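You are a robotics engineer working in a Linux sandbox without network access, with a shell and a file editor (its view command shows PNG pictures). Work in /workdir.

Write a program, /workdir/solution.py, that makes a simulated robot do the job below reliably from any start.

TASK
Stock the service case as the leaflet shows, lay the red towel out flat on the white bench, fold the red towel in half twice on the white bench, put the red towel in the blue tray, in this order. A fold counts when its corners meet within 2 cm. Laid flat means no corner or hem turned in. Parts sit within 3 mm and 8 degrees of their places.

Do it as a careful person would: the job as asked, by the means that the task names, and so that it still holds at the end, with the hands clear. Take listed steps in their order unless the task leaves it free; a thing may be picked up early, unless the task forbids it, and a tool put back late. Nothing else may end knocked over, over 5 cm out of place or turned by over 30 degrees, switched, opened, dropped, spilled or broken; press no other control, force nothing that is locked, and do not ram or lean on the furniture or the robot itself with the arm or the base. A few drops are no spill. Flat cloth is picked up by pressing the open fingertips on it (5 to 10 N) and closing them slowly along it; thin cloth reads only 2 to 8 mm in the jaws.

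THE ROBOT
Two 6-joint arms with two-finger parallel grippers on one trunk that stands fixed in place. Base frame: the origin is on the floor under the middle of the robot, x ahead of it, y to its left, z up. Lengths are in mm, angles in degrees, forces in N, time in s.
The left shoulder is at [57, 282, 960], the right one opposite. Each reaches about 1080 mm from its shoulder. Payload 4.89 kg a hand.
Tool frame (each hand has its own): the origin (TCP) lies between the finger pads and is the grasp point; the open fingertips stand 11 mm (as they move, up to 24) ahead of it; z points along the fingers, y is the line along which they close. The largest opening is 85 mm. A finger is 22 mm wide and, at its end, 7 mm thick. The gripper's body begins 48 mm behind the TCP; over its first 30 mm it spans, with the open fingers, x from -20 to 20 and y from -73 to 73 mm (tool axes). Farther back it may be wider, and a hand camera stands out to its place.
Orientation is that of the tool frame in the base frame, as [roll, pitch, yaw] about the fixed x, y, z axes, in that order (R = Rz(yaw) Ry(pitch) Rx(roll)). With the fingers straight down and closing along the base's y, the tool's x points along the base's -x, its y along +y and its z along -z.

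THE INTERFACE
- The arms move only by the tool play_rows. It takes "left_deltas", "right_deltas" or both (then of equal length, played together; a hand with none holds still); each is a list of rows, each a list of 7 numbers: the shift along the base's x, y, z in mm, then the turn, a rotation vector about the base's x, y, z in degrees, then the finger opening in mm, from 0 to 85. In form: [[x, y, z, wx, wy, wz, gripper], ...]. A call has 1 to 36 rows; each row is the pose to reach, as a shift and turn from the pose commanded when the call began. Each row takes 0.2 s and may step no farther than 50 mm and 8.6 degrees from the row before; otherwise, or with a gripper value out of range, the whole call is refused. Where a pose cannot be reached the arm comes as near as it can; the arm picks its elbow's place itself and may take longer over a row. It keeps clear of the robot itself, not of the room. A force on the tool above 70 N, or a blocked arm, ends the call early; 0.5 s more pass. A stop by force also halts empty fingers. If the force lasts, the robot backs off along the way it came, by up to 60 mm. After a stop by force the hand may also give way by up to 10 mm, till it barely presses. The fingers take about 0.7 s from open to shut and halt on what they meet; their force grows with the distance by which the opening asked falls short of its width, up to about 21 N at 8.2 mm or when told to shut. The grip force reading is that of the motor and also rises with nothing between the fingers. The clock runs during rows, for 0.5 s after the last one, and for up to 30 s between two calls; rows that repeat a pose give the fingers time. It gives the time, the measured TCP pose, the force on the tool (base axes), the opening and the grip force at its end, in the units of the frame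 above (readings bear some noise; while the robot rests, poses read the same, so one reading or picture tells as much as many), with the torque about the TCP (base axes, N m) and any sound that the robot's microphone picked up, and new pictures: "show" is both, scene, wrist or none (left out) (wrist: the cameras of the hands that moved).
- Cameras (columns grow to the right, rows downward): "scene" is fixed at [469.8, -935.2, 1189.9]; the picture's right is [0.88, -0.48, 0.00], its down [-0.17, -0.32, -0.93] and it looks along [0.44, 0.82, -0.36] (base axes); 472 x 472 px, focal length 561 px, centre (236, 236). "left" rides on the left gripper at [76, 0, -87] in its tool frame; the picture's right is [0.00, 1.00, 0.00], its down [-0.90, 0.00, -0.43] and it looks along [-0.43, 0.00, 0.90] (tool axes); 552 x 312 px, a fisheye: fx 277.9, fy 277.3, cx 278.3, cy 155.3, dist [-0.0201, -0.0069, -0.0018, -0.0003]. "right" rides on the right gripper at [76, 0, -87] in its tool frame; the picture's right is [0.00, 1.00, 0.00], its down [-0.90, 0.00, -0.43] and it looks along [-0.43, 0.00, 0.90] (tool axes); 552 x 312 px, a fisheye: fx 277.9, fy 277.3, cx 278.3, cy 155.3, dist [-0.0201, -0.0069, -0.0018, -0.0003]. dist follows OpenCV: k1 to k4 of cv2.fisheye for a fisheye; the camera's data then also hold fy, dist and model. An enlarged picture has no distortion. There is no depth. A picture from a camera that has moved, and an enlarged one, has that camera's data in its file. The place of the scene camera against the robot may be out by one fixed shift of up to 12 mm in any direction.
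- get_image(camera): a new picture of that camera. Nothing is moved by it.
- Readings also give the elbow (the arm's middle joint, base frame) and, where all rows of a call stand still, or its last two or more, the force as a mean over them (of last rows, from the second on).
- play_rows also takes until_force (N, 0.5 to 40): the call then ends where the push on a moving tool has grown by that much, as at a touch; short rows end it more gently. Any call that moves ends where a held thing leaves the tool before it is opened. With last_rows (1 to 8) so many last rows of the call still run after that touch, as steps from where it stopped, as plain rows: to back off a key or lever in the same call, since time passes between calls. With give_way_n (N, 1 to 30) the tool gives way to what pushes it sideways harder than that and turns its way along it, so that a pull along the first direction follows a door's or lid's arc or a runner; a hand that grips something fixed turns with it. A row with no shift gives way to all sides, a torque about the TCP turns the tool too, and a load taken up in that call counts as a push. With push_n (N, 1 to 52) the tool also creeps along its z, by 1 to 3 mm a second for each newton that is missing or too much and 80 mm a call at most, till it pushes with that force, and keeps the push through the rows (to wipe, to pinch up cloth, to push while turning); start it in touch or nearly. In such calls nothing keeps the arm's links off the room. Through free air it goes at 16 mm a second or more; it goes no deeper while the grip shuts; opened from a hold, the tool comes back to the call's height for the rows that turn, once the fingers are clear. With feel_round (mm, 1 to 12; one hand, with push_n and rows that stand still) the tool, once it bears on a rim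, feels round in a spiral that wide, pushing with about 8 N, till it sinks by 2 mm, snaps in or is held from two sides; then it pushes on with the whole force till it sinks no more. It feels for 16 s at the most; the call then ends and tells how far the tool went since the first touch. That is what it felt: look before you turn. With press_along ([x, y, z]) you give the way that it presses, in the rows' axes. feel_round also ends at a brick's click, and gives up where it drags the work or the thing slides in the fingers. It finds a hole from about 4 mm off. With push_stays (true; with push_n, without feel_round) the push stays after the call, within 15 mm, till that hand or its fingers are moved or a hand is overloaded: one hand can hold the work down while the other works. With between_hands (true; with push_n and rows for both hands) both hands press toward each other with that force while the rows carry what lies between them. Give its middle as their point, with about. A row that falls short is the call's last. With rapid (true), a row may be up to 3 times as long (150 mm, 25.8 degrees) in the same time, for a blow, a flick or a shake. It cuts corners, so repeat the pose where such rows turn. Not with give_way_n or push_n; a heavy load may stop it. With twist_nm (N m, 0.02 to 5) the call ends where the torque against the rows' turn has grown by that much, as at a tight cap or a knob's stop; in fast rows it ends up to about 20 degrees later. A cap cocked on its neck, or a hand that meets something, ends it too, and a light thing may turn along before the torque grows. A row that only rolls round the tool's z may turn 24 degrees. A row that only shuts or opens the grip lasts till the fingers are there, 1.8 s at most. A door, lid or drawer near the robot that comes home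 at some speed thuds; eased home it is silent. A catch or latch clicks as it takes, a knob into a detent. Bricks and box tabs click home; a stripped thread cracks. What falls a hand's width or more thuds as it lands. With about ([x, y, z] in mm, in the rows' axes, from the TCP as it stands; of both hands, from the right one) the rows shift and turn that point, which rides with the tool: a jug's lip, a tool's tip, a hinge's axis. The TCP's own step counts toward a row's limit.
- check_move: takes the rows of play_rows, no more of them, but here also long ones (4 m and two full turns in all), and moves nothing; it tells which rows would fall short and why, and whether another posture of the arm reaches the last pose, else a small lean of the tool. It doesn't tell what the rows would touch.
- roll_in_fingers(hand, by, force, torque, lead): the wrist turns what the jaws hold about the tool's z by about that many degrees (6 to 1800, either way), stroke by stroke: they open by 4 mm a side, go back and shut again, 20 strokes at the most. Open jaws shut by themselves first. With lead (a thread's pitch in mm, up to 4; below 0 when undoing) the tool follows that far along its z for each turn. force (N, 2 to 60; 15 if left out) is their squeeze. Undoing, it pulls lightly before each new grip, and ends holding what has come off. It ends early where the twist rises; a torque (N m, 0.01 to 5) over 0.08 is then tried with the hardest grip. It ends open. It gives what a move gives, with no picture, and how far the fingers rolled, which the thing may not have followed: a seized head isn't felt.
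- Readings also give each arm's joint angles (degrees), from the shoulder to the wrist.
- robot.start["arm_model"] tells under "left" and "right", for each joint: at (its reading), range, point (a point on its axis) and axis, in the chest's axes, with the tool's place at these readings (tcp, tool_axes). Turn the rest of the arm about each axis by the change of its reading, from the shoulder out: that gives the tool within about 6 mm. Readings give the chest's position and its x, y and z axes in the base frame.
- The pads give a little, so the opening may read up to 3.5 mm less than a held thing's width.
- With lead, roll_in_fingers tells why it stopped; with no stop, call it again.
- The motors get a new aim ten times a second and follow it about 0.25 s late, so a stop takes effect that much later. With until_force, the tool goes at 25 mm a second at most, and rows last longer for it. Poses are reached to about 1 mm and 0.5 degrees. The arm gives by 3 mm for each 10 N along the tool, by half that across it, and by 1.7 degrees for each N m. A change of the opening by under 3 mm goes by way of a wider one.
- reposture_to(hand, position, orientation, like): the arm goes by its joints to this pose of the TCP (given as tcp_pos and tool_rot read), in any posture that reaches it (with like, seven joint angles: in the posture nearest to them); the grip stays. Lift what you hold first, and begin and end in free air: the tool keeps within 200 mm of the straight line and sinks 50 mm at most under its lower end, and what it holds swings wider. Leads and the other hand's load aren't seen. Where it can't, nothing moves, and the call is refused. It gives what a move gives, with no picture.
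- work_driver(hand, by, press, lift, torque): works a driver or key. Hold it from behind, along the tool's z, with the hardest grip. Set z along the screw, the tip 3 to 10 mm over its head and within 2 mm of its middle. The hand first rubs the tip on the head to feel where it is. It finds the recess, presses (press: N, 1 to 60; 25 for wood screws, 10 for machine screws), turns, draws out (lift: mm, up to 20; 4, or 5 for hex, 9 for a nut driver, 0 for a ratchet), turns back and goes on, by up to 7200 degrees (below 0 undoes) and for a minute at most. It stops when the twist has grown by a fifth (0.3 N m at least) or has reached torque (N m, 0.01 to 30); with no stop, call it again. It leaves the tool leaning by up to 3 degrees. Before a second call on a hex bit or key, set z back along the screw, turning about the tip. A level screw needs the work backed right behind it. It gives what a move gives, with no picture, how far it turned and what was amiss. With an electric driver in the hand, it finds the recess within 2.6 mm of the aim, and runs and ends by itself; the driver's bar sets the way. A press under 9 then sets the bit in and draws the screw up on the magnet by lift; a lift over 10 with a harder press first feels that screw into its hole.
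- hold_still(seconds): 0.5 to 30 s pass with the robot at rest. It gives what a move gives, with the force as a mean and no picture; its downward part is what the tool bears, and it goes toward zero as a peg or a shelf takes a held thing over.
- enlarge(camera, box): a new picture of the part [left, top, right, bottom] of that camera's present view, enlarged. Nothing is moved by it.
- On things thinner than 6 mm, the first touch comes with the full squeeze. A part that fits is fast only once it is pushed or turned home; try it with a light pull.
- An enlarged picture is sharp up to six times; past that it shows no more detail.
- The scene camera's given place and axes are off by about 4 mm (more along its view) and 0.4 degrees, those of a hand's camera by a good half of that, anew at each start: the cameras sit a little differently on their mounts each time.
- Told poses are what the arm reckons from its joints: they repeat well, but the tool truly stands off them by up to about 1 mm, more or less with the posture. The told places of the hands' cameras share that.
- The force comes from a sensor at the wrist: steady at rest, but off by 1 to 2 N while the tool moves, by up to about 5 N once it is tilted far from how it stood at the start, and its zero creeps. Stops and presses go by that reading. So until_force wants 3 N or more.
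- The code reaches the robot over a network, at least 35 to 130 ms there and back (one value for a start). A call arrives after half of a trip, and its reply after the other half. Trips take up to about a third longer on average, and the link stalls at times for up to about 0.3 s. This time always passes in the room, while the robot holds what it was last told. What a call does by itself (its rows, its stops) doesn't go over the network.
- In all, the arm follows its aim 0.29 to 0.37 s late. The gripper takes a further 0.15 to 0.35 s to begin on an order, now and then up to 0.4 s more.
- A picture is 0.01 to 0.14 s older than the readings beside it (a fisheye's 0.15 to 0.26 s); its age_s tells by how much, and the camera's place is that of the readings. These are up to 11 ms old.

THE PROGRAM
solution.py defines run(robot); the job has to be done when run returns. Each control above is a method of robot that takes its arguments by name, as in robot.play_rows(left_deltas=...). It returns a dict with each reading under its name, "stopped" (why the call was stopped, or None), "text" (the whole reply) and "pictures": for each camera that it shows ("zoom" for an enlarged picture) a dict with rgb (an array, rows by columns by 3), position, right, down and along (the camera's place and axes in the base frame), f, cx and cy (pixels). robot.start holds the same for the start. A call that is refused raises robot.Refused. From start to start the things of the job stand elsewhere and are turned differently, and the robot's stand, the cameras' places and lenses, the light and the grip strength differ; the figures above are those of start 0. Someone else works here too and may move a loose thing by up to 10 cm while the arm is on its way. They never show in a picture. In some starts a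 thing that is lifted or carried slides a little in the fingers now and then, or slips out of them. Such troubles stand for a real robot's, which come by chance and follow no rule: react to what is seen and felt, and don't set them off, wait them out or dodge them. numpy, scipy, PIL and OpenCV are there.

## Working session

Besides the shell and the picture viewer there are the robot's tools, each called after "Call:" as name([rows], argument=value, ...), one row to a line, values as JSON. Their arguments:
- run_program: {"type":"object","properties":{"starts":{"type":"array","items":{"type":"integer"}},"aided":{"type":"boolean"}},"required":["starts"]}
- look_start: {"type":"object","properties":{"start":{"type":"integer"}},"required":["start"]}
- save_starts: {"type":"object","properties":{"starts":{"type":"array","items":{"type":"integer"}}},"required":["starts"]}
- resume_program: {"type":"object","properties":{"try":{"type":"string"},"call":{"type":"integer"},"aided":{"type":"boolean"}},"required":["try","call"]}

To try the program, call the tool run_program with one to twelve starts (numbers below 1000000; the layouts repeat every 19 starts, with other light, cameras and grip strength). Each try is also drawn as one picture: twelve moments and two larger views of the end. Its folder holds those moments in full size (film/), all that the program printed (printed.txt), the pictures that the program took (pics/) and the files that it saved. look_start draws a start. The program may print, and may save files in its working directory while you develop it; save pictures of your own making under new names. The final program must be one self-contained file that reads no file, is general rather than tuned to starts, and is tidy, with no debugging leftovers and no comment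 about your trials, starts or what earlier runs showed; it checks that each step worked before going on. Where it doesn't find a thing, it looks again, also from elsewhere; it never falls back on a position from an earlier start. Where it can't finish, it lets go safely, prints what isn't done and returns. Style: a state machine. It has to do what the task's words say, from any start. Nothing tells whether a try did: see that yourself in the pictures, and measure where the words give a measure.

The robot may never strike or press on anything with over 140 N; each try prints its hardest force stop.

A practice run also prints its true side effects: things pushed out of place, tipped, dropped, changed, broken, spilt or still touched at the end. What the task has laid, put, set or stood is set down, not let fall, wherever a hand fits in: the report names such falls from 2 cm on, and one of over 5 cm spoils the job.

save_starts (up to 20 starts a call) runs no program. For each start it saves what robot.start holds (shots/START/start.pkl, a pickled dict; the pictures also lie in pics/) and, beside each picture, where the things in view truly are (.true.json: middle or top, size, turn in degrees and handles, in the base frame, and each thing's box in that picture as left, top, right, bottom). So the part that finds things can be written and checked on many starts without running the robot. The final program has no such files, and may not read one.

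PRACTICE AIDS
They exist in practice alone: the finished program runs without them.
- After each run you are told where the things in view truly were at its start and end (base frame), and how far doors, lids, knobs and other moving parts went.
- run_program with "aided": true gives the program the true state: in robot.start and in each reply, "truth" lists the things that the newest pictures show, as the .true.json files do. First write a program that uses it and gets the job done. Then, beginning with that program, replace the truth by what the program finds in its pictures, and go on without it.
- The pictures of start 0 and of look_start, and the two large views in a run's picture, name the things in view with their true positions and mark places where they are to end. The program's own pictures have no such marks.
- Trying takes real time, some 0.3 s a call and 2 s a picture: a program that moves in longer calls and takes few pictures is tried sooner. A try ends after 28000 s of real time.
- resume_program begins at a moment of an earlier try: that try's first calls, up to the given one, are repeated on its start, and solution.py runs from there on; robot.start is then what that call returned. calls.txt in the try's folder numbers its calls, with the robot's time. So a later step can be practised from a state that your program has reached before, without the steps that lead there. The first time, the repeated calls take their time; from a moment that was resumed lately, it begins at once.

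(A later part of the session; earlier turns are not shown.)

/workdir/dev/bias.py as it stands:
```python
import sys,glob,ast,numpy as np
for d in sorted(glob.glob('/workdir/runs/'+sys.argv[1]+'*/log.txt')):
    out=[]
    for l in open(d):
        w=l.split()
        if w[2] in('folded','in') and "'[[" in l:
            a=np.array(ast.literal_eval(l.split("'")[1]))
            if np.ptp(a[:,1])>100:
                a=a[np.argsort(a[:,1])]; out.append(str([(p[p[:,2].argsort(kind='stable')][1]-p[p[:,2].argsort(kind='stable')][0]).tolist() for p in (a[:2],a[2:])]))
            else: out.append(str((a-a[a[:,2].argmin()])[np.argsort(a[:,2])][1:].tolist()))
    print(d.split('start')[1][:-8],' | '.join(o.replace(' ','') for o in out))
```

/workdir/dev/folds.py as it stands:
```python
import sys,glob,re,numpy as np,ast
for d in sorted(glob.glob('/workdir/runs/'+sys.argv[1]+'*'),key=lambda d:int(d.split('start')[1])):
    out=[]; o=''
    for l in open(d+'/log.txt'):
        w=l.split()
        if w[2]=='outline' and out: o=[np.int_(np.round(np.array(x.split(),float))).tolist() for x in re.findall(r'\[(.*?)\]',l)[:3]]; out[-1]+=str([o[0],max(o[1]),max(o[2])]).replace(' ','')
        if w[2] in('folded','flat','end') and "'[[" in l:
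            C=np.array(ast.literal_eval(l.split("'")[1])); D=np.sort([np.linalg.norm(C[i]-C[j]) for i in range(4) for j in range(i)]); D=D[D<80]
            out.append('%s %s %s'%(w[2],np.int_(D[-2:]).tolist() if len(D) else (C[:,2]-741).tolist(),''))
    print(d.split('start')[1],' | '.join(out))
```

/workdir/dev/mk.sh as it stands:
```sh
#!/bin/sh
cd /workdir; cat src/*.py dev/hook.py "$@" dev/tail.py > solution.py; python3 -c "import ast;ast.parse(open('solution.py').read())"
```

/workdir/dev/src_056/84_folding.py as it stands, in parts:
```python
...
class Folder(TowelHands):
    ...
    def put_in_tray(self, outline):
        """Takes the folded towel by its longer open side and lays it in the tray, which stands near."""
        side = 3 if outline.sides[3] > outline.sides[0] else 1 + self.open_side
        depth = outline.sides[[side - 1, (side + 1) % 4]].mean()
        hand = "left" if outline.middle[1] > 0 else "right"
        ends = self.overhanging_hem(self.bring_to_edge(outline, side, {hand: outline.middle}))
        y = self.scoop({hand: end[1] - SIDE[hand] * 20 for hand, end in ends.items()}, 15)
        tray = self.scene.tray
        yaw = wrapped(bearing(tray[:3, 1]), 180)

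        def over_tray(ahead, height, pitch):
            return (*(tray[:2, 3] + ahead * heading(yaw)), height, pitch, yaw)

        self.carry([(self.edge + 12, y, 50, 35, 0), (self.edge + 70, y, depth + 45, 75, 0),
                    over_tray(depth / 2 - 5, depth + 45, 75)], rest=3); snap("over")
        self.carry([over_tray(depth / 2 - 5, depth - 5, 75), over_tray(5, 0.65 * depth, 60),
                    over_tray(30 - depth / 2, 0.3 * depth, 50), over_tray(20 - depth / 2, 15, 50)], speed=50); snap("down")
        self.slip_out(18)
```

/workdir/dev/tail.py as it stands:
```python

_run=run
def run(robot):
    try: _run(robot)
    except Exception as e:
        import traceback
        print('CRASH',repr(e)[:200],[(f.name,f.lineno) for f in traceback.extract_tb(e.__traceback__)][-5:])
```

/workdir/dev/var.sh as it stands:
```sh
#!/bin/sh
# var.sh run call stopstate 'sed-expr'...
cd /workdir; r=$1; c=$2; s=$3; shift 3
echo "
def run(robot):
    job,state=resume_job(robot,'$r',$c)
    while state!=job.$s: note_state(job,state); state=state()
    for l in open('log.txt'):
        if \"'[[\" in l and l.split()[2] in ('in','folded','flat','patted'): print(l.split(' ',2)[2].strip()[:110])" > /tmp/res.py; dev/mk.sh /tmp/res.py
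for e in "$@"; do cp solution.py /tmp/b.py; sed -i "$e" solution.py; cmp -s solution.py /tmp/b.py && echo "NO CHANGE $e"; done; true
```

```bash
cd /workdir && for r in 064_start62 065_start59 066_start62; do echo == $r; cut -c1-230 runs/$r/log.txt | tail -32; done; cat dev/hook.py
```

```text
== 064_start62
852.6 v0 STATE fill_tray call 526
903.8 v4 over ('[[985,-26,937],[984,-27,936],[983,-25,938],[984,-23,940]]', 0.07) [4.8, 3.9]
909.6 v4 down ('[[865,-25,779],[865,-25,778],[862,-24,779],[863,-22,782]]', 0.23) [4.8, 3.9]
912.9 v4 in tray ('[[850,-25,748],[850,-26,746],[844,-23,745],[850,-20,758]]', 0.25) [17.9, 17.9]
924.3 v5 tray 0.63 (array([928.2,  63.7]), -90)
924.3 v5 in tray [-89.9 -81.9] [90.  69.8] 25566.0
== 065_start59
613.0 v0 STATE fold_once call 394
655.0 v4 fold [666.1 174. ] [ 668.1 -116.4]
658.1 v6 fold [654.1 174. ] [ 655.1 -116.4]
659.5 v8 fold [648.1 174. ] [ 648.1 -116.4]
663.8 v8 STATE check_towel call 418
669.1 v10 folded ('[[629,176,745],[626,175,742],[629,-116,741],[630,-119,743]]', 0.5) [7.5, 7.5]
669.1 v10 outline 51.48 [168.5 295.7 171.3 293.3] [5.6 1.2 1.3 2.6] [0.1 1.  0.4 0. ] 0.07 [-5.2  6. ] [ 632.7 -118.4  801.2 -118.   800.   177.6  628.7  174.9]
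669.1 v10 STATE fold_again call 422
717.7 v14 fold [675.1 103.2] [686.1 -58.1]
720.4 v16 fold [662.1 103.2] [674.1 -58.1]
721.8 v18 fold [656.1 103.2] [668.1 -58.1]
726.1 v18 STATE check_towel call 446
731.6 v20 folded ('[[653,118,743],[633,104,741],[644,111,742],[635,106,745]]', 0.26) [8.2, 7.1]
731.6 v20 outline 26.77 [141.  170.6 152.  165.9] [ 5.   5.7  1.6 10.6] [0. 0. 0. 0.] 2.44 [-0.7 -1.6] [651.6 -61.5 792.6 -57.2 788.1 113.4 636.4 103.7]
731.6 v20 STATE fetch_tray call 450
738.9 v21 tray 0.63 (array([1099.4,  208. ]), -89)
738.9 v21 tray grasp 20 50 left -1 1
757.3 v22 tray 0.64 (array([909.4,  29.9]), -89)
757.3 v22 STATE fill_tray call 461
798.9 v26 over ('[[975,123,920],[970,110,942],[974,117,933],[972,113,941]]', 0.07) [3.1, 4.1]
804.7 v26 down ('[[842,115,745],[849,110,775],[856,116,770],[850,113,776]]', 0.25) [3.1, 4.1]
807.7 v26 in tray ('[[840,114,745],[829,113,745],[847,118,748],[844,114,749]]', 0.27) [18.4, 18.0]
818.7 v27 tray 0.66 (array([909.5,  29.8]), -89)
818.7 v27 in tray [-88.3 -82.1] [98.3 80.4] 27280.0
== 066_start62
699.3 v0 STATE fold_once call 459
739.9 v4 fold [667.9 238.5] [ 667.9 -112.4]
742.7 v6 fold [649.9 238.5] [ 653.9 -112.4]
744.3 v8 fold [642.9 238.5] [ 647.9 -112.4]
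748.8 v8 STATE check_towel call 482
754.2 v10 folded ('[[624,-113,741],[623,239,741],[626,240,743],[629,-112,748]]', 0.52) [7.6, 7.6]
754.2 v10 outline 51.45 [142.7 355.1 142.5 348.7] [1.5 0.4 2.3 1.9] [0. 0. 0. 0.] 2.39 [-2.8  2.9] [ 625.9 -111.1  768.6 -115.2  767.4  240.   624.9  237.6]
754.2 v10 STATE fold_again call 486
807.5 v14 fold [677.9 132.5] [675.9 -12. ]
810.6 v16 fold [665.9 132.5] [663.9 -12. ]
812.2 v18 fold [659.9 132.5] [657.9 -12. ]
816.8 v18 STATE check_towel call 511
822.1 v20 folded ('[[635,131,744],[636,133,742],[641,135,741],[639,127,753]]', 0.26) [7.3, 7.6]
822.1 v20 outline 26.33 [171.7 141.3 176.9 144.8] [4.1 4.3 7.  0.6] [0.5 0.  0.  0. ] 0.52 [-1.6  0.4] [639.9 -12.6 811.6 -12.3 815.  129.  638.2 132.2]
822.1 v20 STATE fetch_tray call 515
830.1 v21 tray 0.66 (array([1107.4,  447.5]), 96)
830.1 v21 tray grasp 20 50 left 1 -1
851.7 v22 tray 0.63 (array([934.7,  65.2]), 90)
851.7 v22 STATE fill_tray call 526
903.7 v26 over ('[[993,-25,937],[991,-24,938],[990,-19,939],[995,-21,935]]', 0.07) [4.5, 3.9]
909.4 v26 down ('[[878,-25,776],[876,-24,776],[874,-18,777],[880,-21,775]]', 0.24) [4.5, 3.9]
912.6 v26 in tray ('[[868,-26,748],[863,-25,747],[846,-16,745],[871,-22,759]]', 0.27) [18.5, 17.9]
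924.1 v27 tray 0.53 (array([939.2,  65.7]), 90)
924.1 v27 in tray [-93.7 -74.4] [90.4 86.5] 27146.0

# ---- development only: log every view
import pickle as _pk, json as _js
_LOG=open('views.jsonl','w'); _TAG=['']; _N=[0]
_look=Rig.look
def _logged(self,hand,box):
    v=_look(self,hand,box)
    import sys as _s
    f=_s._getframe(1); names=[]
    while f and len(names)<4:
        if not f.f_code.co_name.startswith(('<','look_at')): names.append(f.f_code.co_name)
        f=f.f_back
    v.n=_N[0]
    _LOG.write(_js.dumps(dict(n=_N[0],tag=_TAG[0],by=names,hand=hand,t=self.reading['time'],tool=v.tool.tolist(),gap=v.gap,mount=self.mount[hand].tolist(),err=self.mount_error[hand].tolist(),bal=list(self.balance[hand])))+'\n'); _LOG.flush(); _N[0]+=1
    return v
Rig.look=_logged

_play=Rig.play
def _checked(self,tracks,**o):
    r=_play(self,tracks,**o)
    if not o and (r or any(length((self.pose(h)-t[-1][0])[:3,3])>8 for h,t in tracks.items())):
        print('SHORT',self.reading['time'],[l for l in self.reading['text'].split('\n') if len(l.split(':')[0])>20 and 'joints allow' not in l],r)
    return r
Rig.play=_checked

_RIG=[None]; _DBG=open('log.txt','w')
np.set_printoptions(precision=1,suppress=True,linewidth=200,legacy='1.25')
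_init0=Rig.__init__
def _init1(self,robot): _init0(self,robot); _RIG[0]=self
Rig.__init__=_init1
def log(*a):
    print(_RIG[0].reading['time'] if _RIG[0] else 0,'v%d'%_N[0],*[round(float(x),2) if isinstance(x,(float,np.floating)) else x for x in a],file=_DBG,flush=True)
def snap(tag,box=(0,120,320,440)):
    r=_RIG[0].robot.enlarge(camera='scene',box=list(box))
    t=[t for t in r.get('truth',[]) if t['name']=='red towel']
    log(tag,t and (str(np.int_(t[0]['own_corners']).tolist()).replace(' ',''),t[0]['lies_open']),[_RIG[0].gap(h) for h in HANDS])

_T={}
class _Spy:
    def __init__(s,r): s._r=r; s.note(r.start)
    def note(s,rep):
        if isinstance(rep,dict):
            for t in rep.get('truth') or []: _T[t['name']]=t
        return rep
    def __getattr__(s,n):
        f=getattr(s._r,n)
        return f if n in('start','Refused') else (lambda **k: s.note(f(**k)))
_init2=Rig.__init__
def _init3(self,robot): _init2(self,robot); self.robot=_Spy(robot)
Rig.__init__=_init3
def true_error(part,pose):
    t=_T.get(part.name)
    if not t: return ''
    return 'E%s tilt %.1f/%.1f yaw %.0f'%(placed(pose,(0,0,part.shape.height/2))-t['centre'],angle_between(pose[:3,2],UP),t.get('tilt',0),wrapped(bearing(pose[:3,0])-t['yaw'],180)*(part.period>0))
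def report(): pass
def true_hold(part,tool):
    t=_T.get(part.name)
    return 'H%s'%placed(inverse(tool),t['centre']) if t else ''
def true_aim(part,pose,case,facing):
    t,c=_T.get(part.name),_T.get('service case')
    if not t or not c: return ''
    yaw=bearing(case[:3,0]); yaw+=wrapped(c['yaw']-yaw,90)
    seat=placed(shift(*c['centre'])@turn(z=yaw),part.seat)-placed(case,part.seat)
    mid=t['centre']-placed(pose,(0,0,part.shape.height/2))
    return '%.2f %.2f %.2f %.2f'%(*placed(inverse(facing),seat)[:2],*placed(inverse(facing),mid)[:2])
_C=[0]; _STATES={}
_sg=_Spy.__getattr__
def _counted(s,n):
    if n not in('start','Refused'): _C[0]+=1
    return _sg(s,n)
_Spy.__getattr__=_counted
_note=_Spy.note
def _moved(s,rep):
    if isinstance(rep,dict) and _RIG[0] and min(_RIG[0].grip.values())>0:
        for t in rep.get('truth') or []:
            o=_T.get(t['name'])
            if o and 'centre' in t and 'centre' in o and abs(t['centre'][2]-o['centre'][2])<3 and length(np.subtract(t['centre'],o['centre']))>20 and 'towel' not in t['name']: log('MOVED',t['name'],o['centre'],t['centre'])
    return _note(s,rep)
_Spy.note=_moved
def note_state(job,state):
    log('STATE',state.__name__,'call',_C[0]); sc=job.scene
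    _STATES[_C[0]]=_pk.dumps(dict(state=state.__name__,scene={k:getattr(sc,k) for k in 'bench case tray edge towel lane'.split()},parts=[(p.pose,p.seated) for p in (*sc.parts,sc.stand)],
        rig={k:getattr(job.rig,k) for k in 'mount mount_error balance grip'.split()},start={k:v for k,v in job.rig.robot.start.items() if k!='pictures'} if not _START else _START,
        lens={h:{k:(v if k!='rgb' else v.shape) for k,v in job.rig.lens[h].items()} for h in HANDS},home=job.tray.home,progress=job.progress,sides=job.sides,holds=dict(sc.towel_holds),sp={k:getattr(job.spreader,k) for k in ('span','drop','twists')},open_side=getattr(job.folder,'open_side',1),outline=job.outline and {k:v for k,v in job.outline.__dict__.items() if k not in('plan','shade','depth')}))
    _pk.dump(_STATES,open('states.pkl','wb'))
_START={}
def resume_job(robot,run,call,state=None):
    import glob
    S=_pk.loads(_pk.load(open(glob.glob('/workdir/runs/'+run+'*/states.pkl')[0],'rb'))[call]); now=dict(robot.start); _START.update(S['start']); _C[0]=call
    robot.start.update(S['start']); robot.start['pictures']={h:dict(l,rgb=np.full(l['rgb'],128,np.uint8)) for h,l in S['lens'].items()}
    job=Job(robot); job.rig.__dict__.update(S['rig']); job.rig.reading=now; sc=job.scene; sc.__dict__.update(S['scene']); job.tray.home=S['home']
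    for a in job.rig.arm.values(): a.bench=sc.bench
    for p,(a,b) in zip((*sc.parts,sc.stand),S['parts']): p.pose,p.seated=a,b
    job.folder.open_side=S['open_side']; job.progress,job.sides=S['progress'],S['sides']; sc.towel_holds.update(S['holds']); job.spreader.__dict__.update(S['sp'])
    if S['outline']: job.outline=Outline.__new__(Outline); job.outline.__dict__.update(S['outline'])
    return job,getattr(job,state or S['state'])
```

```bash
cd /workdir && for n in 045 05; do python3 dev/bias.py $n; done; ls runs | sed 's/_start.*//' | uniq -c | tail -30
```

```text
16 
16 
107 
107 
109 
107 [[5,0,2],[6,-5,2]] | [[20,2,0],[-29,-3,13],[-7,0,15]] | [[2,-9,1],[2,1,1]] | [[3,6,2],[16,4,5],[6,3,6]] | [[-3,0,2],[3,12,6],[5,2,7]]
57 [[-1,-2,1],[-1,1,6]] | [[-7,-2,2],[-10,-3,3],[-9,-2,5]] | [[-7,-3,3],[-5,-4,4],[-2,-2,6]]
58 [[2,3,2],[-1,3,7]] | [[-2,-1,5],[-5,-8,5],[2,-2,7]] | [[7,-5,5],[13,-7,5],[9,0,7]]
59 [[-3,-2,2],[-1,1,3]] | [[-11,-6,0],[-5,-4,2],[-9,-5,15]] | [[-8,-3,0],[-5,-3,2],[-1,-3,8]]
60 [[-1,0,3],[-4,1,8]] | [[-2,-3,3],[-5,-1,4],[-3,-1,7]] | [[-2,-3,2],[-2,-1,4],[2,0,7]]
61 [[-1,-3,5],[-5,3,2]] | [[-5,-5,1],[-7,-5,4],[-7,-4,8]] | [[-2,-4,1],[-1,-4,4],[2,-3,8]]
62 [[-1,1,6],[-2,2,2]] | [[-2,-3,1],[-1,-2,2],[3,0,11]] | [[3,-2,6],[5,-2,8],[1,4,19]]
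63 
64 [[0,-3,6],[-1,1,7]] | [[-9,-4,1],[-11,-5,3],[-9,-6,7]] | [[-7,-5,2],[-4,-4,4],[-2,-5,7]]
0 
1 
2 
3 
3 
3 
      5 036
      4 037
      6 038
      1 039
      1 040
      1 041
      8 042
      8 043
      6 044
      8 045
      1 047
      1 048
      1 049
      1 050
      1 051
      1 052
      1 053
      1 054
      1 055
      8 056
      4 057
      1 058
      1 059
      1 060
      1 061
      1 062
      1 063
      1 064
      1 065
      1 066
```

```bash
cd /workdir && cp dev/src_056/84_folding.py src/84_folding.py && sed -i 's/over_tray(20 - depth \/ 2, 15, 50)/over_tray(21 - depth \/ 2, 20, 42)/' src/84_folding.py && grep -n "over_tray(21" src/84_folding.py && dev/var.sh 056_start62 526 return_tray
```

```text
145:                    over_tray(30 - depth / 2, 0.3 * depth, 50), over_tray(21 - depth / 2, 20, 42)], speed=50); snap("down")
```

Call:
resume_program(try="056_start62", call=526, aided=true)

```text
start 62: the program ran to its end; ended at 924 s after 25 calls; force stops 0; side effects: none; picture: runs/067_start62/film.png
truly, at the start (base frame, mm): service case middle [927.0, -224.0, 756.0], turned 4.0 degrees; belt carton middle [738.0, -247.0, 775.0], turned -77.0 degrees; rod oil bottle middle [764.0, -6.0, 778.0], turned -99.0 degrees; swab tube middle [741.0, -93.0, 781.0], turned -95.0 degrees; spare feed motor middle [729.0, 106.0, 769.0], turned 139.0 degrees; grease pot middle [930.0, -44.0, 758.0], turned 55.0 degrees; fuse carton middle [670.0, -86.0, 760.0], turned 8.0 degrees; flanged idler middle [654.0, -216.0, 749.0], turned 178.0 degrees; idler spring middle [818.0, -359.0, 761.0], turned 37.0 degrees; small tape roll middle [700.0, -362.0, 749.0], turned 107.0 degrees; red towel middle [752.0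, 443.0, 758.0], its own corners [[726.0, 466.0, 741.0], [698.0, 340.0, 741.0], [761.0, 384.0, 756.0], [822.0, 563.0, 741.0]], 28% lying open; white bench top [945.0, 150.0, 740.0], turned -90.0 degrees; blue tray top [1109.0, 449.0, 744.0], turned -84.0 degrees; spring stand middle [655.0, -275.0, 749.0], turned 0.0 degrees
truly, at the end (base frame, mm): service case middle [927.0, -224.0, 756.0], turned 4.0 degrees; belt carton middle [859.0, -181.0, 780.0], turned 4.0 degrees; rod oil bottle middle [923.0, -177.0, 783.0], turned -122.0 degrees; swab tube middle [987.0, -173.0, 786.0], turned -91.0 degrees; spare feed motor middle [862.0, -228.0, 774.0], turned -167.0 degrees; grease pot middle [926.0, -223.0, 763.0], turned 4.0 degrees; fuse carton middle [990.0, -219.0, 765.0], turned 4.0 degrees; flanged idler middle [866.0, -275.0, 766.0], turned 109.0 degrees; idler spring middle [930.0, -270.0, 766.0], turned 1.0 degrees; small tape roll middle [994.0, -266.0, 766.0], turned -178.0 degrees; red towel middle [922.0, 61.0, 748.0], its own corners [[855.0, -26.0, 748.0], [854.0, -27.0, 746.0], [847.0, -23.0, 745.0], [856.0, -22.0, 757.0]], 26% lying open; white bench top [945.0, 150.0, 740.0], turned -90.0 degrees; blue tray top [931.0, 65.0, 744.0], turned -90.0 degrees; blue tray middle [931.0, 65.0, 755.0], turned -90.0 degrees; spring stand middle [655.0, -275.0, 749.0], turned 0.0 degrees
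in tray ('[[855,-26,748],[854,-27,746],[847,-23,745],[856,-22,757]]', 0.26) [17.9, 17.9]
```

```bash
cd /workdir && dev/mk.sh && python3 dev/names.py solution.py; rm -rf dev/src_068; cp -r src dev/src_068
```

```text
unused __init__ chest
unused move leg
unused move at
unused move opening
unused align k
unused sweep offset
unused sweep x
unused sweep lean
unused obstacles foot
unused choose_grasp round_part
unused choose_grasp round_seat
unused inspect spot
unused inspect others
unused __init__ way
unused slide first
unused tool_poses hold
unused scoop lower_finger_at
unused slip_out pose
unused fold width
unused take_far_corner least_quality
attr 2385 __dict__
attr 2388 __dict__
attr 2389 __dict__
attr 2378 __dict__
once __post_init__
once report
once resume_job
```

Call:
run_program(starts=[65,66,67,68,69,70,71,72], aided=true)

```text
start 65: the program ran to its end; ended at 847 s after 489 calls; force stops 0; side effects: none; picture: runs/068_start65/film.png
truly, at the start (base frame, mm): service case middle [956.0, -264.0, 756.0], turned 83.0 degrees; belt carton middle [857.0, -3.0, 775.0], turned -86.0 degrees; rod oil bottle middle [663.0, -467.0, 778.0], turned -65.0 degrees; swab tube middle [788.0, -216.0, 781.0], turned -106.0 degrees; spare feed motor middle [798.0, -31.0, 769.0], turned -167.0 degrees; grease pot middle [724.0, -243.0, 758.0], turned 128.0 degrees; fuse carton middle [978.0, -431.0, 760.0], turned 169.0 degrees; flanged idler middle [709.0, -399.0, 749.0], turned 109.0 degrees; idler spring middle [616.0, -469.0, 761.0], turned -134.0 degrees; small tape roll middle [664.0, -83.0, 749.0], turned -78.0 degrees; red towel middle [717.0, 402.0, 759.0], its own corners [[696.0, 431.0, 741.0], [645.0, 311.0, 741.0], [715.0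, 321.0, 767.0], [818.0, 500.0, 741.0]], 28% lying open; white bench top [945.0, 50.0, 740.0], turned -90.0 degrees; blue tray top [994.0, 432.0, 744.0], turned -95.0 degrees; spring stand middle [655.0, -375.0, 749.0], turned 0.0 degrees; blue tray middle [994.0, 432.0, 755.0], turned -95.0 degrees
truly, at the end (base frame, mm): service case middle [956.0, -264.0, 756.0], turned 83.0 degrees; belt carton middle [902.0, -322.0, 780.0], turned -97.0 degrees; rod oil bottle middle [909.0, -258.0, 783.0], turned -31.0 degrees; swab tube middle [917.0, -195.0, 786.0], turned -101.0 degrees; spare feed motor middle [949.0, -327.0, 774.0], turned 171.0 degrees; grease pot middle [957.0, -264.0, 763.0], turned 83.0 degrees; fuse carton middle [964.0, -201.0, 765.0], turned -97.0 degrees; flanged idler middle [995.0, -333.0, 766.0], turned 108.0 degrees; idler spring middle [1003.0, -270.0, 766.0], turned -111.0 degrees; small tape roll middle [1011.0, -206.0, 766.0], turned -88.0 degrees; red towel middle [991.0, 432.0, 748.0], its own corners [[919.0, 350.0, 748.0], [909.0, 357.0, 748.0], [905.0, 360.0, 745.0], [918.0, 350.0, 750.0]], 27% lying open; white bench top [945.0, 50.0, 740.0], turned -90.0 degrees; blue tray top [997.0, 432.0, 744.0], turned -95.0 degrees; spring stand middle [655.0, -375.0, 749.0], turned 0.0 degrees
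The job is done.

start 66: the program ran to its end; ended at 1430 s after 779 calls; force stops 0; side effects: none; picture: runs/068_start66/film.png
truly, at the start (base frame, mm): service case middle [943.0, -306.0, 756.0], turned -176.0 degrees; belt carton middle [771.0, -352.0, 775.0], turned 62.0 degrees; rod oil bottle middle [727.0, -432.0, 778.0], turned 155.0 degrees; swab tube middle [797.0, -77.0, 781.0], turned -86.0 degrees; spare feed motor middle [841.0, -148.0, 769.0], turned 9.0 degrees; grease pot middle [895.0, -75.0, 758.0], turned -32.0 degrees; fuse carton middle [898.0, -449.0, 760.0], turned 147.0 degrees; flanged idler middle [713.0, -326.0, 749.0], turned -35.0 degrees; idler spring middle [763.0, -257.0, 761.0], turned 126.0 degrees; small tape roll middle [725.0, -167.0, 749.0], turned 172.0 degrees; red towel middle [756.0, 342.0, 759.0], its own corners [[718.0, 364.0, 741.0], [703.0, 218.0, 751.0], [777.0, 236.0, 753.0], [855.0, 437.0, 741.0]], 31% lying open; white bench top [945.0, 50.0, 740.0], turned -90.0 degrees; blue tray top [1051.0, 266.0, 744.0], turned -107.0 degrees; spring stand middle [655.0, -375.0, 749.0], turned 0.0 degrees
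truly, at the end (base frame, mm): service case middle [944.0, -306.0, 756.0], turned -176.0 degrees; belt carton middle [1010.0, -349.0, 780.0], turned 4.0 degrees; rod oil bottle middle [947.0, -353.0, 783.0], turned 152.0 degrees; swab tube middle [883.0, -357.0, 786.0], turned -106.0 degrees; spare feed motor middle [1007.0, -302.0, 774.0], turned -48.0 degrees; grease pot middle [944.0, -306.0, 763.0], turned -176.0 degrees; fuse carton middle [880.0, -310.0, 765.0], turned 3.0 degrees; flanged idler middle [1005.0, -255.0, 766.0], turned -84.0 degrees; idler spring middle [941.0, -259.0, 766.0], turned 81.0 degrees; small tape roll middle [877.0, -263.0, 766.0], turned 67.0 degrees; red towel middle [1045.0, 268.0, 749.0], its own corners [[955.0, 204.0, 746.0], [959.0, 204.0, 750.0], [957.0, 205.0, 753.0], [949.0, 216.0, 745.0]], 27% lying open; white bench top [945.0, 50.0, 740.0], turned -90.0 degrees; blue tray top [1054.0, 264.0, 744.0], turned -107.0 degrees; spring stand middle [655.0, -375.0, 749.0], turned 0.0 degrees
survey: the case is not where it was
The job is done.

start 67: the program ran to its end; ended at 870 s after 498 calls; force stops 0; side effects: none; picture: runs/068_start67/film.png
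truly, at the start (base frame, mm): service case middle [878.0, -457.0, 756.0], turned -15.0 degrees; belt carton middle [663.0, -156.0, 775.0], turned -17.0 degrees; rod oil bottle middle [748.0, -247.0, 778.0], turned 64.0 degrees; swab tube middle [804.0, -201.0, 781.0], turned -86.0 degrees; spare feed motor middle [643.0, -261.0, 769.0], turned -118.0 degrees; grease pot middle [762.0, -144.0, 758.0], turned -87.0 degrees; fuse carton middle [934.0, -203.0, 760.0], turned 6.0 degrees; flanged idler middle [892.0, -121.0, 749.0], turned 37.0 degrees; idler spring middle [687.0, -416.0, 761.0], turned 125.0 degrees; small tape roll middle [672.0, -343.0, 749.0], turned -76.0 degrees; red towel middle [755.0, 332.0, 760.0], its own corners [[727.0, 345.0, 741.0], [709.0, 214.0, 741.0], [752.0, 252.0, 777.0], [826.0, 439.0, 741.0]], 30% lying open; white bench top [945.0, -50.0, 740.0], turned -90.0 degrees; blue tray top [1102.0, 252.0, 744.0], turned -58.0 degrees; spring stand middle [655.0, -475.0, 749.0], turned 0.0 degrees
truly, at the end (base frame, mm): service case middle [878.0, -457.0, 756.0], turned -15.0 degrees; belt carton middle [828.0, -395.0, 780.0], turned -15.0 degrees; rod oil bottle middle [889.0, -411.0, 783.0], turned 48.0 degrees; swab tube middle [951.0, -428.0, 786.0], turned -103.0 degrees; spare feed motor middle [816.0, -441.0, 774.0], turned -61.0 degrees; grease pot middle [878.0, -457.0, 763.0], turned 165.0 degrees; fuse carton middle [940.0, -474.0, 765.0], turned -15.0 degrees; flanged idler middle [804.0, -487.0, 766.0], turned -52.0 degrees; idler spring middle [866.0, -502.0, 766.0], turned 72.0 degrees; small tape roll middle [928.0, -519.0, 766.0], turned -138.0 degrees; red towel middle [1093.0, 250.0, 747.0], its own corners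 [[987.0, 286.0, 747.0], [988.0, 289.0, 745.0], [991.0, 287.0, 753.0], [988.0, 285.0, 749.0]], 27% lying open; white bench top [945.0, -50.0, 740.0], turned -90.0 degrees; blue tray top [1101.0, 252.0, 744.0], turned -58.0 degrees; spring stand middle [655.0, -475.0, 749.0], turned 0.0 degrees
The job is done.

start 68: the program ran to its end; ended at 770 s after 457 calls; force stops 0; side effects: none; picture: runs/068_start68/film.png
truly, at the start (base frame, mm): service case middle [928.0, -350.0, 756.0], turned -67.0 degrees; belt carton middle [689.0, -427.0, 775.0], turned -10.0 degrees; rod oil bottle middle [862.0, -645.0, 778.0], turned -120.0 degrees; swab tube middle [783.0, -355.0, 781.0], turned -78.0 degrees; spare feed motor middle [690.0, -362.0, 769.0], turned 6.0 degrees; grease pot middle [675.0, -258.0, 758.0], turned -176.0 degrees; fuse carton middle [963.0, -558.0, 760.0], turned 84.0 degrees; flanged idler middle [829.0, -556.0, 749.0], turned -10.0 degrees; idler spring middle [727.0, -179.0, 761.0], turned -46.0 degrees; small tape roll middle [753.0, -543.0, 749.0], turned 121.0 degrees; red towel middle [722.0, 265.0, 760.0], its own corners [[701.0, 274.0, 741.0], [651.0, 168.0, 742.0], [713.0, 186.0, 763.0], [831.0, 377.0, 741.0]], 28% lying open; white bench top [945.0, -100.0, 740.0], turned -90.0 degrees; blue tray top [973.0, 114.0, 744.0], turned -101.0 degrees; spring stand middle [655.0, -525.0, 749.0], turned 0.0 degrees
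truly, at the end (base frame, mm): service case middle [928.0, -350.0, 756.0], turned -67.0 degrees; belt carton middle [947.0, -273.0, 780.0], turned -67.0 degrees; rod oil bottle middle [971.0, -331.0, 783.0], turned -109.0 degrees; swab tube middle [996.0, -391.0, 786.0], turned -82.0 degrees; spare feed motor middle [903.0, -291.0, 774.0], turned 15.0 degrees; grease pot middle [928.0, -350.0, 763.0], turned 113.0 degrees; fuse carton middle [953.0, -409.0, 765.0], turned 113.0 degrees; flanged idler middle [860.0, -309.0, 766.0], turned 1.0 degrees; idler spring middle [884.0, -368.0, 766.0], turned -69.0 degrees; small tape roll middle [910.0, -427.0, 766.0], turned 153.0 degrees; red towel middle [972.0, 115.0, 747.0], its own corners [[922.0, 211.0, 753.0], [917.0, 209.0, 748.0], [916.0, 213.0, 746.0], [917.0, 214.0, 745.0]], 27% lying open; white bench top [945.0, -100.0, 740.0], turned -90.0 degrees; blue tray top [977.0, 111.0, 744.0], turned -101.0 degrees; spring stand middle [655.0, -525.0, 749.0], turned 0.0 degrees
The job is done.

start 69: the program ran to its end; ended at 960 s after 534 calls; force stops 0; side effects: none; picture: runs/068_start69/film.png
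truly, at the start (base frame, mm): service case middle [957.0, -478.0, 756.0], turned -85.0 degrees; belt carton middle [924.0, -320.0, 775.0], turned -69.0 degrees; rod oil bottle middle [809.0, -532.0, 778.0], turned -21.0 degrees; swab tube middle [815.0, -240.0, 781.0], turned -80.0 degrees; spare feed motor middle [919.0, -624.0, 769.0], turned 142.0 degrees; grease pot middle [800.0, -446.0, 758.0], turned 163.0 degrees; fuse carton middle [796.0, -189.0, 760.0], turned 20.0 degrees; flanged idler middle [653.0, -220.0, 749.0], turned 30.0 degrees; idler spring middle [645.0, -370.0, 761.0], turned 107.0 degrees; small tape roll middle [709.0, -404.0, 749.0], turned -169.0 degrees; red towel middle [746.0, 271.0, 759.0], its own corners [[718.0, 309.0, 742.0], [683.0, 166.0, 741.0], [751.0, 178.0, 763.0], [823.0, 382.0, 741.0]], 28% lying open; white bench top [945.0, -100.0, 740.0], turned -90.0 degrees; blue tray top [1062.0, 197.0, 744.0], turned -109.0 degrees; spring stand middle [655.0, -525.0, 749.0], turned 0.0 degrees
truly, at the end (base frame, mm): service case middle [957.0, -478.0, 756.0], turned -85.0 degrees; belt carton middle [998.0, -410.0, 780.0], turned -85.0 degrees; rod oil bottle middle [1003.0, -473.0, 783.0], turned -22.0 degrees; swab tube middle [1009.0, -538.0, 786.0], turned -90.0 degrees; spare feed motor middle [951.0, -414.0, 774.0], turned 153.0 degrees; grease pot middle [956.0, -477.0, 763.0], turned 94.0 degrees; fuse carton middle [961.0, -542.0, 765.0], turned 95.0 degrees; flanged idler middle [905.0, -417.0, 766.0], turned 27.0 degrees; idler spring middle [910.0, -482.0, 766.0], turned 106.0 degrees; small tape roll middle [915.0, -545.0, 766.0], turned -176.0 degrees; red towel middle [1053.0, 204.0, 748.0], its own corners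 [[1010.0, 307.0, 748.0], [1009.0, 309.0, 745.0], [1021.0, 305.0, 752.0], [1013.0, 304.0, 751.0]], 26% lying open; white bench top [945.0, -100.0, 740.0], turned -90.0 degrees; blue tray top [1059.0, 198.0, 744.0], turned -109.0 degrees; spring stand middle [655.0, -525.0, 749.0], turned 0.0 degrees
The job is done.

start 70: the program ran to its end; ended at 1080 s after 581 calls; force stops 0; side effects: none; picture: runs/068_start70/film.png
truly, at the start (base frame, mm): service case middle [938.0, -231.0, 756.0], turned 175.0 degrees; belt carton middle [738.0, -261.0, 775.0], turned 21.0 degrees; rod oil bottle middle [747.0, -359.0, 778.0], turned 102.0 degrees; swab tube middle [785.0, -204.0, 781.0], turned -109.0 degrees; spare feed motor middle [772.0, -409.0, 769.0], turned 79.0 degrees; grease pot middle [704.0, -170.0, 758.0], turned 46.0 degrees; fuse carton middle [659.0, -233.0, 760.0], turned -47.0 degrees; flanged idler middle [774.0, -150.0, 749.0], turned -97.0 degrees; idler spring middle [877.0, -410.0, 761.0], turned 27.0 degrees; small tape roll middle [885.0, -16.0, 749.0], turned 82.0 degrees; red towel middle [761.0, 425.0, 759.0], its own corners [[731.0, 444.0, 741.0], [691.0, 308.0, 744.0], [769.0, 327.0, 755.0], [871.0, 511.0, 741.0]], 28% lying open; white bench top [945.0, 50.0, 740.0], turned -90.0 degrees; blue tray top [1051.0, 384.0, 744.0], turned -76.0 degrees; spring stand middle [655.0, -375.0, 749.0], turned 0.0 degrees
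truly, at the end (base frame, mm): service case middle [938.0, -232.0, 756.0], turned 175.0 degrees; belt carton middle [997.0, -284.0, 780.0], turned -5.0 degrees; rod oil bottle middle [934.0, -278.0, 783.0], turned 112.0 degrees; swab tube middle [870.0, -273.0, 786.0], turned -114.0 degrees; spare feed motor middle [1002.0, -237.0, 774.0], turned 32.0 degrees; grease pot middle [938.0, -231.0, 763.0], turned -6.0 degrees; fuse carton middle [874.0, -226.0, 765.0], turned -5.0 degrees; flanged idler middle [1007.0, -190.0, 766.0], turned -144.0 degrees; idler spring middle [942.0, -185.0, 766.0], turned 73.0 degrees; small tape roll middle [879.0, -179.0, 766.0], turned 168.0 degrees; red towel middle [1042.0, 381.0, 751.0], its own corners [[994.0, 284.0, 745.0], [997.0, 283.0, 757.0], [998.0, 286.0, 749.0], [1001.0, 279.0, 747.0]], 26% lying open; white bench top [945.0, 50.0, 740.0], turned -90.0 degrees; blue tray top [1051.0, 384.0, 744.0], turned -76.0 degrees; spring stand middle [655.0, -375.0, 749.0], turned 0.0 degrees
take_far_corner: the pinch caught too little cloth
The job is done.

start 71: the program ran to its end; ended at 2187 s after 1100 calls; force stops 0; side effects: none; picture: runs/068_start71/film.png
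truly, at the start (base frame, mm): service case middle [929.0, -284.0, 756.0], turned -91.0 degrees; belt carton middle [803.0, -151.0, 775.0], turned -15.0 degrees; rod oil bottle middle [789.0, -206.0, 778.0], turned 101.0 degrees; swab tube middle [737.0, -308.0, 781.0], turned -105.0 degrees; spare feed motor middle [702.0, -564.0, 769.0], turned 155.0 degrees; grease pot middle [875.0, -438.0, 758.0], turned -4.0 degrees; fuse carton middle [676.0, -395.0, 760.0], turned 117.0 degrees; flanged idler middle [676.0, -248.0, 749.0], turned -27.0 degrees; idler spring middle [782.0, -299.0, 761.0], turned -39.0 degrees; small tape roll middle [934.0, -508.0, 749.0], turned 74.0 degrees; red towel middle [739.0, 311.0, 759.0], its own corners [[713.0, 345.0, 741.0], [654.0, 223.0, 742.0], [705.0, 237.0, 770.0], [871.0, 393.0, 743.0]], 29% lying open; white bench top [945.0, -50.0, 740.0], turned -90.0 degrees; spring stand middle [655.0, -475.0, 749.0], turned 0.0 degrees
truly, at the end (base frame, mm): service case middle [929.0, -284.0, 756.0], turned -91.0 degrees; belt carton middle [976.0, -220.0, 780.0], turned -91.0 degrees; rod oil bottle middle [976.0, -284.0, 783.0], turned 49.0 degrees; swab tube middle [975.0, -349.0, 786.0], turned -98.0 degrees; spare feed motor middle [930.0, -220.0, 774.0], turned 172.0 degrees; grease pot middle [929.0, -284.0, 763.0], turned 90.0 degrees; fuse carton middle [929.0, -348.0, 765.0], turned 90.0 degrees; flanged idler middle [883.0, -220.0, 766.0], turned -33.0 degrees; idler spring middle [882.0, -284.0, 766.0], turned -42.0 degrees; small tape roll middle [881.0, -348.0, 766.0], turned 88.0 degrees; red towel middle [1057.0, 281.0, 748.0], its own corners [[962.0, 222.0, 749.0], [967.0, 223.0, 750.0], [966.0, 227.0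, 760.0], [960.0, 231.0, 750.0]], 27% lying open; white bench top [945.0, -50.0, 740.0], turned -90.0 degrees; blue tray top [1065.0, 282.0, 744.0], turned -109.0 degrees; spring stand middle [655.0, -475.0, 749.0], turned 0.0 degrees
check_towel: the second fold went wrong: it has not the size and shape that it should have
check_towel: the first fold went wrong: it has not the size and shape that it should have
check_towel: the second fold went wrong: its corners do not meet
The job is done.

start 72: the program ran to its end; ended at 982 s after 529 calls; force stops 0; side effects: none; picture: runs/068_start72/film.png
truly, at the start (base frame, mm): service case middle [936.0, -394.0, 756.0], turned -74.0 degrees; belt carton middle [713.0, -537.0, 775.0], turned -42.0 degrees; rod oil bottle middle [884.0, -598.0, 778.0], turned -21.0 degrees; swab tube middle [675.0, -182.0, 781.0], turned -125.0 degrees; spare feed motor middle [706.0, -409.0, 769.0], turned 94.0 degrees; grease pot middle [865.0, -114.0, 758.0], turned 122.0 degrees; fuse carton middle [774.0, -367.0, 760.0], turned 157.0 degrees; flanged idler middle [643.0, -251.0, 749.0], turned 111.0 degrees; idler spring middle [786.0, -463.0, 761.0], turned 88.0 degrees; small tape roll middle [782.0, -235.0, 749.0], turned 49.0 degrees; red towel middle [740.0, 305.0, 761.0], its own corners [[712.0, 347.0, 742.0], [677.0, 198.0, 742.0], [728.0, 224.0, 777.0], [815.0, 407.0, 741.0]], 29% lying open; white bench top [945.0, -50.0, 740.0], turned -90.0 degrees; blue tray top [1011.0, 193.0, 744.0], turned -83.0 degrees; spring stand middle [655.0, -475.0, 749.0], turned 0.0 degrees; blue tray middle [1011.0, 193.0, 755.0], turned -83.0 degrees
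truly, at the end (base frame, mm): service case middle [936.0, -394.0, 756.0], turned -74.0 degrees; belt carton middle [964.0, -320.0, 780.0], turned -74.0 degrees; rod oil bottle middle [981.0, -381.0, 783.0], turned -9.0 degrees; swab tube middle [999.0, -443.0, 786.0], turned -153.0 degrees; spare feed motor middle [919.0, -333.0, 774.0], turned 113.0 degrees; grease pot middle [936.0, -394.0, 763.0], turned 106.0 degrees; fuse carton middle [954.0, -456.0, 765.0], turned 105.0 degrees; flanged idler middle [874.0, -345.0, 766.0], turned 101.0 degrees; idler spring middle [891.0, -407.0, 766.0], turned 84.0 degrees; small tape roll middle [909.0, -469.0, 766.0], turned 42.0 degrees; red towel middle [1002.0, 195.0, 747.0], its own corners [[920.0, 270.0, 748.0], [925.0, 273.0, 745.0], [925.0, 272.0, 752.0], [921.0, 270.0, 749.0]], 26% lying open; white bench top [945.0, -50.0, 740.0], turned -90.0 degrees; blue tray top [1011.0, 193.0, 744.0], turned -83.0 degrees; spring stand middle [655.0, -475.0, 749.0], turned 0.0 degrees
The job is done.
```

```bash
cd /workdir && python3 dev/folds.py 068; python3 dev/bias.py 068; grep -c check_seat runs/068*/log.txt; grep -n "STATE\|TROUBLE\|folded\|flat\|outline\| fold " runs/068_start71/log.txt | sed -n '/make_room/,$p' | cut -c1-200 | grep -v "take_far\|take_next" | head -120
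```

```text
65 flat [0, 1, 0, 0] [[291,348,292,351],4,1] | folded [2, 3] [[143,356,143,352],2,1] | folded [9, 9] [[178,140,179,144],4,0] | end [17, 17] 
66 flat [0, 1, 1, 1] [[285,342,287,346],6,0] | folded [4, 7] [[139,356,143,347],3,1] | folded [11, 11] [[176,138,179,143],4,0] | end [15, 16] 
67 flat [2, 1, 5, 1] [[350,285,353,292],8,2] | folded [3, 5] [[171,294,174,291],3,1] | folded [8, 11] [[147,171,150,173],4,0] | end [7, 8] 
68 flat [5, 1, 0, 1] [[351,289,352,292],4,2] | folded [3, 7] [[174,294,173,292],2,1] | folded [6, 8] [[141,173,146,175],4,0] | end [9, 9] 
69 flat [1, 6, 0, 6] [[354,285,348,292],4,6] | folded [5, 10] [[174,295,169,292],2,1] | folded [7, 9] [[143,172,145,174],3,0] | end [11, 14] 
70 flat [7, 5, 0, 1] [[290,345,289,352],4,0] | folded [8, 14] [[142,355,141,351],2,0] | folded [9, 10] [[174,139,176,145],6,0] | end [11, 12] 
71 flat [0, 2, 0, 1] [[290,349,290,350],6,1] | folded [6, 30] [[128,355,129,350],4,1] | folded [18, 23] [[171,156,172,153],9,0] | flat [0, 0, 2, 0] [[299,334,288,348],4,6] | folded [3, 7] [[141,356,139,346],4,1] | flat [3, 0, 0, 0] [[294,331,289,351],12,2] | folded [5, 11] [[145,357,141,339],12,2] | folded [12, 14] [[174,143,171,140],13,0] | flat [0, 0, 5, 0] [[288,346,285,345],8,0] | folded [4, 11] [[139,355,142,346],3,1] | folded [11, 13] [[174,142,175,143],6,0] | end [12, 12] 
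72 flat [1, 4, 0, 0] [[352,290,354,292],4,2] | folded [3, 7] [[172,292,176,292],4,1] | folded [9, 10] [[148,171,151,174],4,0] | end [6, 7] 
65 [[-2,-2,1],[-1,0,2]] | [[-3,-1,2],[-7,-6,3],[-8,-4,4]] | [[15,-9,3],[3,-3,3],[13,-9,5]]
66 [[0,-6,4],[0,-1,4]] | [[9,5,0],[0,-1,5],[0,2,6]] | [[10,-10,1],[13,-9,5],[12,-9,8]]
67 [[1,-2,3],[-3,4,2]] | [[-3,-2,2],[-6,-3,3],[-4,-3,10]] | [[-2,-3,2],[-1,-4,4],[2,-4,8]]
68 [[-1,1,7],[-2,2,2]] | [[-2,-1,2],[-2,-3,3],[1,-1,8]] | [[0,-1,1],[2,-4,3],[6,-1,8]]
69 [[-4,0,3],[0,9,6]] | [[1,0,2],[0,-2,6],[6,1,7]] | [[2,-1,3],[6,-3,6],[13,1,7]]
70 [[1,-5,7],[1,1,14]] | [[-6,-8,3],[2,-3,4],[-1,-2,9]] | [[5,-7,3],[4,1,4],[2,-2,13]]
71 [[-3,3,5],[11,7,28]] | [[-5,23,1],[-2,10,3],[3,11,12]] | [[-3,0,2],[7,2,2]] | [[2,-10,5],[5,1,2]] | [[-10,7,1],[-1,5,10],[1,7,10]] | [[0,-3,11],[0,-4,2]] | [[-6,0,2],[-5,-2,4],[-2,0,13]] | [[4,2,1],[-4,8,1],[2,6,11]]
72 [[0,-3,2],[-2,0,7]] | [[-5,-1,3],[-9,-1,4],[-8,-1,7]] | [[-5,-2,3],[-4,-3,4],[0,-1,7]]
runs/068_start65/log.txt:0
runs/068_start66/log.txt:0
runs/068_start67/log.txt:0
runs/068_start68/log.txt:0
runs/068_start69/log.txt:0
runs/068_start70/log.txt:0
runs/068_start71/log.txt:0
runs/068_start72/log.txt:0
163:358.6 v118 STATE make_room call 264
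167:382.8 v120 STATE spread_towel call 275
214:561.4 v126 STATE open_towel call 360
215:577.7 v126 STATE spread_towel call 365
218:582.4 v128 STATE smooth_towel call 369
221:629.2 v130 STATE check_towel call 385
222:634.4 v132 flat ('[[612,209,741],[610,-147,743],[905,-148,741],[907,206,742]]', 1.0) [7.6, 7.6]
223:634.4 v132 outline 102.98 [290.5 348.6 290.3 349.8] [2.9 2.1 5.7 1.9] [0.6 0.7 0.8 0. ] 1.62 [-6.6 -0.8] [ 610.9 -143.6  901.4 -144.2  904.   204.4  613.7  206.2]
224:634.4 v132 STATE fold_once call 389
225:674.6 v136 fold [666.1 208.1] [ 661.  -144.9]
226:677.5 v138 fold [640.1 208.1] [ 646.  -144.9]
227:679.3 v140 fold [609.1 208.1] [ 640.  -144.9]
228:684.1 v140 STATE check_towel call 412
229:689.2 v142 folded ('[[591,206,738],[621,-146,746],[624,-149,741],[580,199,710]]', 0.51) [7.6, 7.6]
230:689.2 v142 outline 51.79 [127.8 354.8 129.1 350.5] [1.1 1.7 1.  4. ] [1.1 1.  0.  0. ] 2.01 [-16.7   3.4] [ 625.1 -146.3  752.4 -135.3  719.7  218.   591.5  202.6]
231:689.2 v142 STATE fold_again call 416
232:743.8 v146 fold [674.  117.7] [678.  -38.2]
233:746.8 v148 fold [662.  117.7] [666.  -38.2]
234:748.4 v150 fold [655.  117.7] [660.  -38.2]
235:752.8 v150 STATE check_towel call 441
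236:757.9 v152 folded ('[[636,93,741],[639,104,753],[634,103,744],[631,116,742]]', 0.28) [8.7, 7.2]
237:757.9 v152 outline 28.13 [171.2 155.6 171.8 152.9] [2.6 4.3 9.4 3.9] [0. 0. 0. 0.] 1.14 [-4.8 25.8] [643.4 -37.8 814.2 -26.9 804.2 128.4 632.9 114.8]
238:757.9 v152 TROUBLE the second fold went wrong: it has not the size and shape that it should have
240:757.9 v152 STATE make_room call 446
242:765.4 v153 STATE spread_towel call 449
334:1080.1 v162 STATE open_towel call 605
335:1095.6 v162 STATE spread_towel call 610
338:1100.5 v164 STATE smooth_towel call 614
341:1146.5 v166 STATE check_towel call 630
342:1151.7 v168 flat ('[[610,-147,741],[613,205,741],[905,209,743],[904,-132,741]]', 0.99) [7.6, 7.6]
343:1151.7 v168 outline 102.15 [299.3 334.5 287.5 347.7] [1.  4.4 2.1 3.4] [0.  6.2 0.  1.8] 12.41 [-3.6 -8.9] [ 612.  -144.5  910.8 -127.1  902.1  207.3  614.6  203.2]
344:1151.7 v168 STATE fold_once call 634
345:1192.3 v172 fold [681.  205.6] [ 682.  -128.3]
346:1194.9 v174 fold [667.  205.6] [ 670.  -128.3]
347:1196.5 v176 fold [656.  205.6] [ 664.  -128.3]
348:1200.8 v176 STATE check_towel call 657
349:1206.0 v178 folded ('[[643,-138,748],[638,213,744],[631,211,742],[646,-138,746]]', 0.51) [7.6, 7.6]
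350:1206.0 v178 outline 51.1 [141.4 355.6 139.4 346.2] [2.3 2.1 1.5 3.7] [0.  0.  0.  1.2] 1.66 [-6.3  9.8] [ 646.1 -135.6  787.5 -136.3  774.   219.1  634.9  210.4]
351:1206.0 v178 TROUBLE the first fold went wrong: it has not the size and shape that it should have
353:1206.0 v178 STATE make_room call 662
355:1213.5 v179 STATE spread_towel call 665
401:1385.6 v185 STATE open_towel call 748
402:1405.8 v185 STATE spread_towel call 753
405:1409.6 v187 STATE smooth_towel call 757
408:1455.8 v189 STATE check_towel call 773
409:1460.9 v191 flat ('[[618,-147,744],[611,208,741],[906,211,741],[897,-126,741]]', 0.99) [7.6, 8.0]
410:1460.9 v191 outline 102.99 [293.9 330.8 289.3 351.4] [ 0.8 11.9  3.   2.3] [0. 2. 0. 0.] 9.61 [-5.4 -8.9] [ 619.9 -145.3  912.8 -121.7  902.8  208.9  613.5  206. ]
411:1460.9 v191 STATE fold_once call 777
412:1501.4 v195 fold [666.  208.1] [ 680.  -142.9]
413:1504.2 v197 fold [652.  208.1] [ 668.  -142.9]
414:1505.8 v199 fold [644.  208.1] [ 662.  -142.9]
415:1510.2 v199 STATE check_towel call 800
416:1515.3 v201 folded ('[[643,-144,755],[627,209,743],[622,208,741],[641,-134,750]]', 0.52) [7.6, 7.6]
417:1515.3 v201 outline 52.01 [145.1 357.3 140.9 338.6] [12.4  1.7  1.6  3. ] [0.  0.  0.  1.5] 9.43 [-2.8  6.9] [ 632.2 -130.7  776.9 -141.4  765.7  215.7  625.1  207.8]
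418:1515.3 v201 STATE fold_again call 804
419:1567.2 v205 fold [676.  122.5] [653.6 -10.6]
420:1570.6 v207 fold [664.  122.5] [641.6 -10.6]
421:1572.2 v209 fold [657.  122.5] [635.6 -10.6]
422:1576.6 v209 STATE check_towel call 829
423:1581.9 v211 folded ('[[638,120,751],[639,115,741],[629,122,742],[640,122,751]]', 0.27) [8.0, 7.6]
424:1581.9 v211 outline 27.06 [173.9 143.  171.3 139.9] [ 7.1  4.4 13.3  7.9] [0. 0. 0. 0.] 7.21 [-1.4 -1.5] [629.1 -18.  802.8 -26.7 802.7 116.3 631.5 121.8]
425:1581.9 v211 TROUBLE the second fold went wrong: its corners do not meet
427:1581.9 v211 STATE make_room call 834
429:1589.4 v212 STATE spread_towel call 837
499:1867.8 v222 STATE open_towel call 966
500:1883.6 v222 STATE spread_towel call 971
503:1888.3 v224 STATE smooth_towel call 975
506:1935.0 v226 STATE check_towel call 991
507:1940.2 v228 flat ('[[904,207,741],[908,-143,741],[615,-148,746],[613,198,741]]', 1.0) [7.6, 7.6]
508:1940.2 v228 outline 102.55 [288.2 345.6 284.8 344.7] [2.3 7.9 4.5 8.5] [0. 0. 0. 0.] 5.78 [-10.5  -4.9] [ 617.5 -146.1  905.5 -139.9  900.4  205.7  615.6  198.6]
509:1940.2 v228 STATE fold_once call 995
510:1980.6 v232 fold [659.9 203. ] [ 657. -143.]
511:1983.6 v234 fold [647.9 203. ] [ 644. -143.]
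512:1985.2 v236 fold [641.9 203. ] [ 638. -143.]
513:1989.6 v236 STATE check_towel call 1018
514:1994.7 v238 folded ('[[624,206,741],[620,-143,741],[620,-146,752],[624,202,743]]', 0.51) [7.6, 7.6]
515:1994.7 v238 outline 51.11 [139.3 355.3 141.5 346.5] [2.8 1.2 1.8 2.9] [0. 0. 0. 1.] 2.14 [-2.8  5.8] [ 622.5 -143.2  761.7 -148.3  767.4  207.   625.9  203.3]
516:1994.7 v238 STATE fold_again call 1022
517:2047.2 v242 fold [669. 105.] [664.  -36.8]
518:2050.4 v244 fold [657. 105.] [651.  -36.8]
519:2051.9 v246 fold [650. 105.] [645.  -36.8]
520:2056.5 v246 STATE check_towel call 1047
521:2061.6 v248 folded ('[[623,106,745],[624,104,747],[627,106,756],[629,106,743]]', 0.27) [7.2, 7.2]
522:2061.6 v248 outline 26.21 [174.  142.3 175.2 143.4] [2.4 3.9 6.2 1.9] [0. 0. 0. 0.] 0.09 [-0.9  2.4] [624.6 -38.6 798.6 -38.5 799.6 103.8 624.4 104.7]
523:2061.6 v248 STATE fetch_tray call 1051
527:2088.4 v250 STATE fill_tray call 1062
533:2158.9 v255 STATE return_tray call 1087
538:2180.4 v257 STATE withdraw call 1098
```

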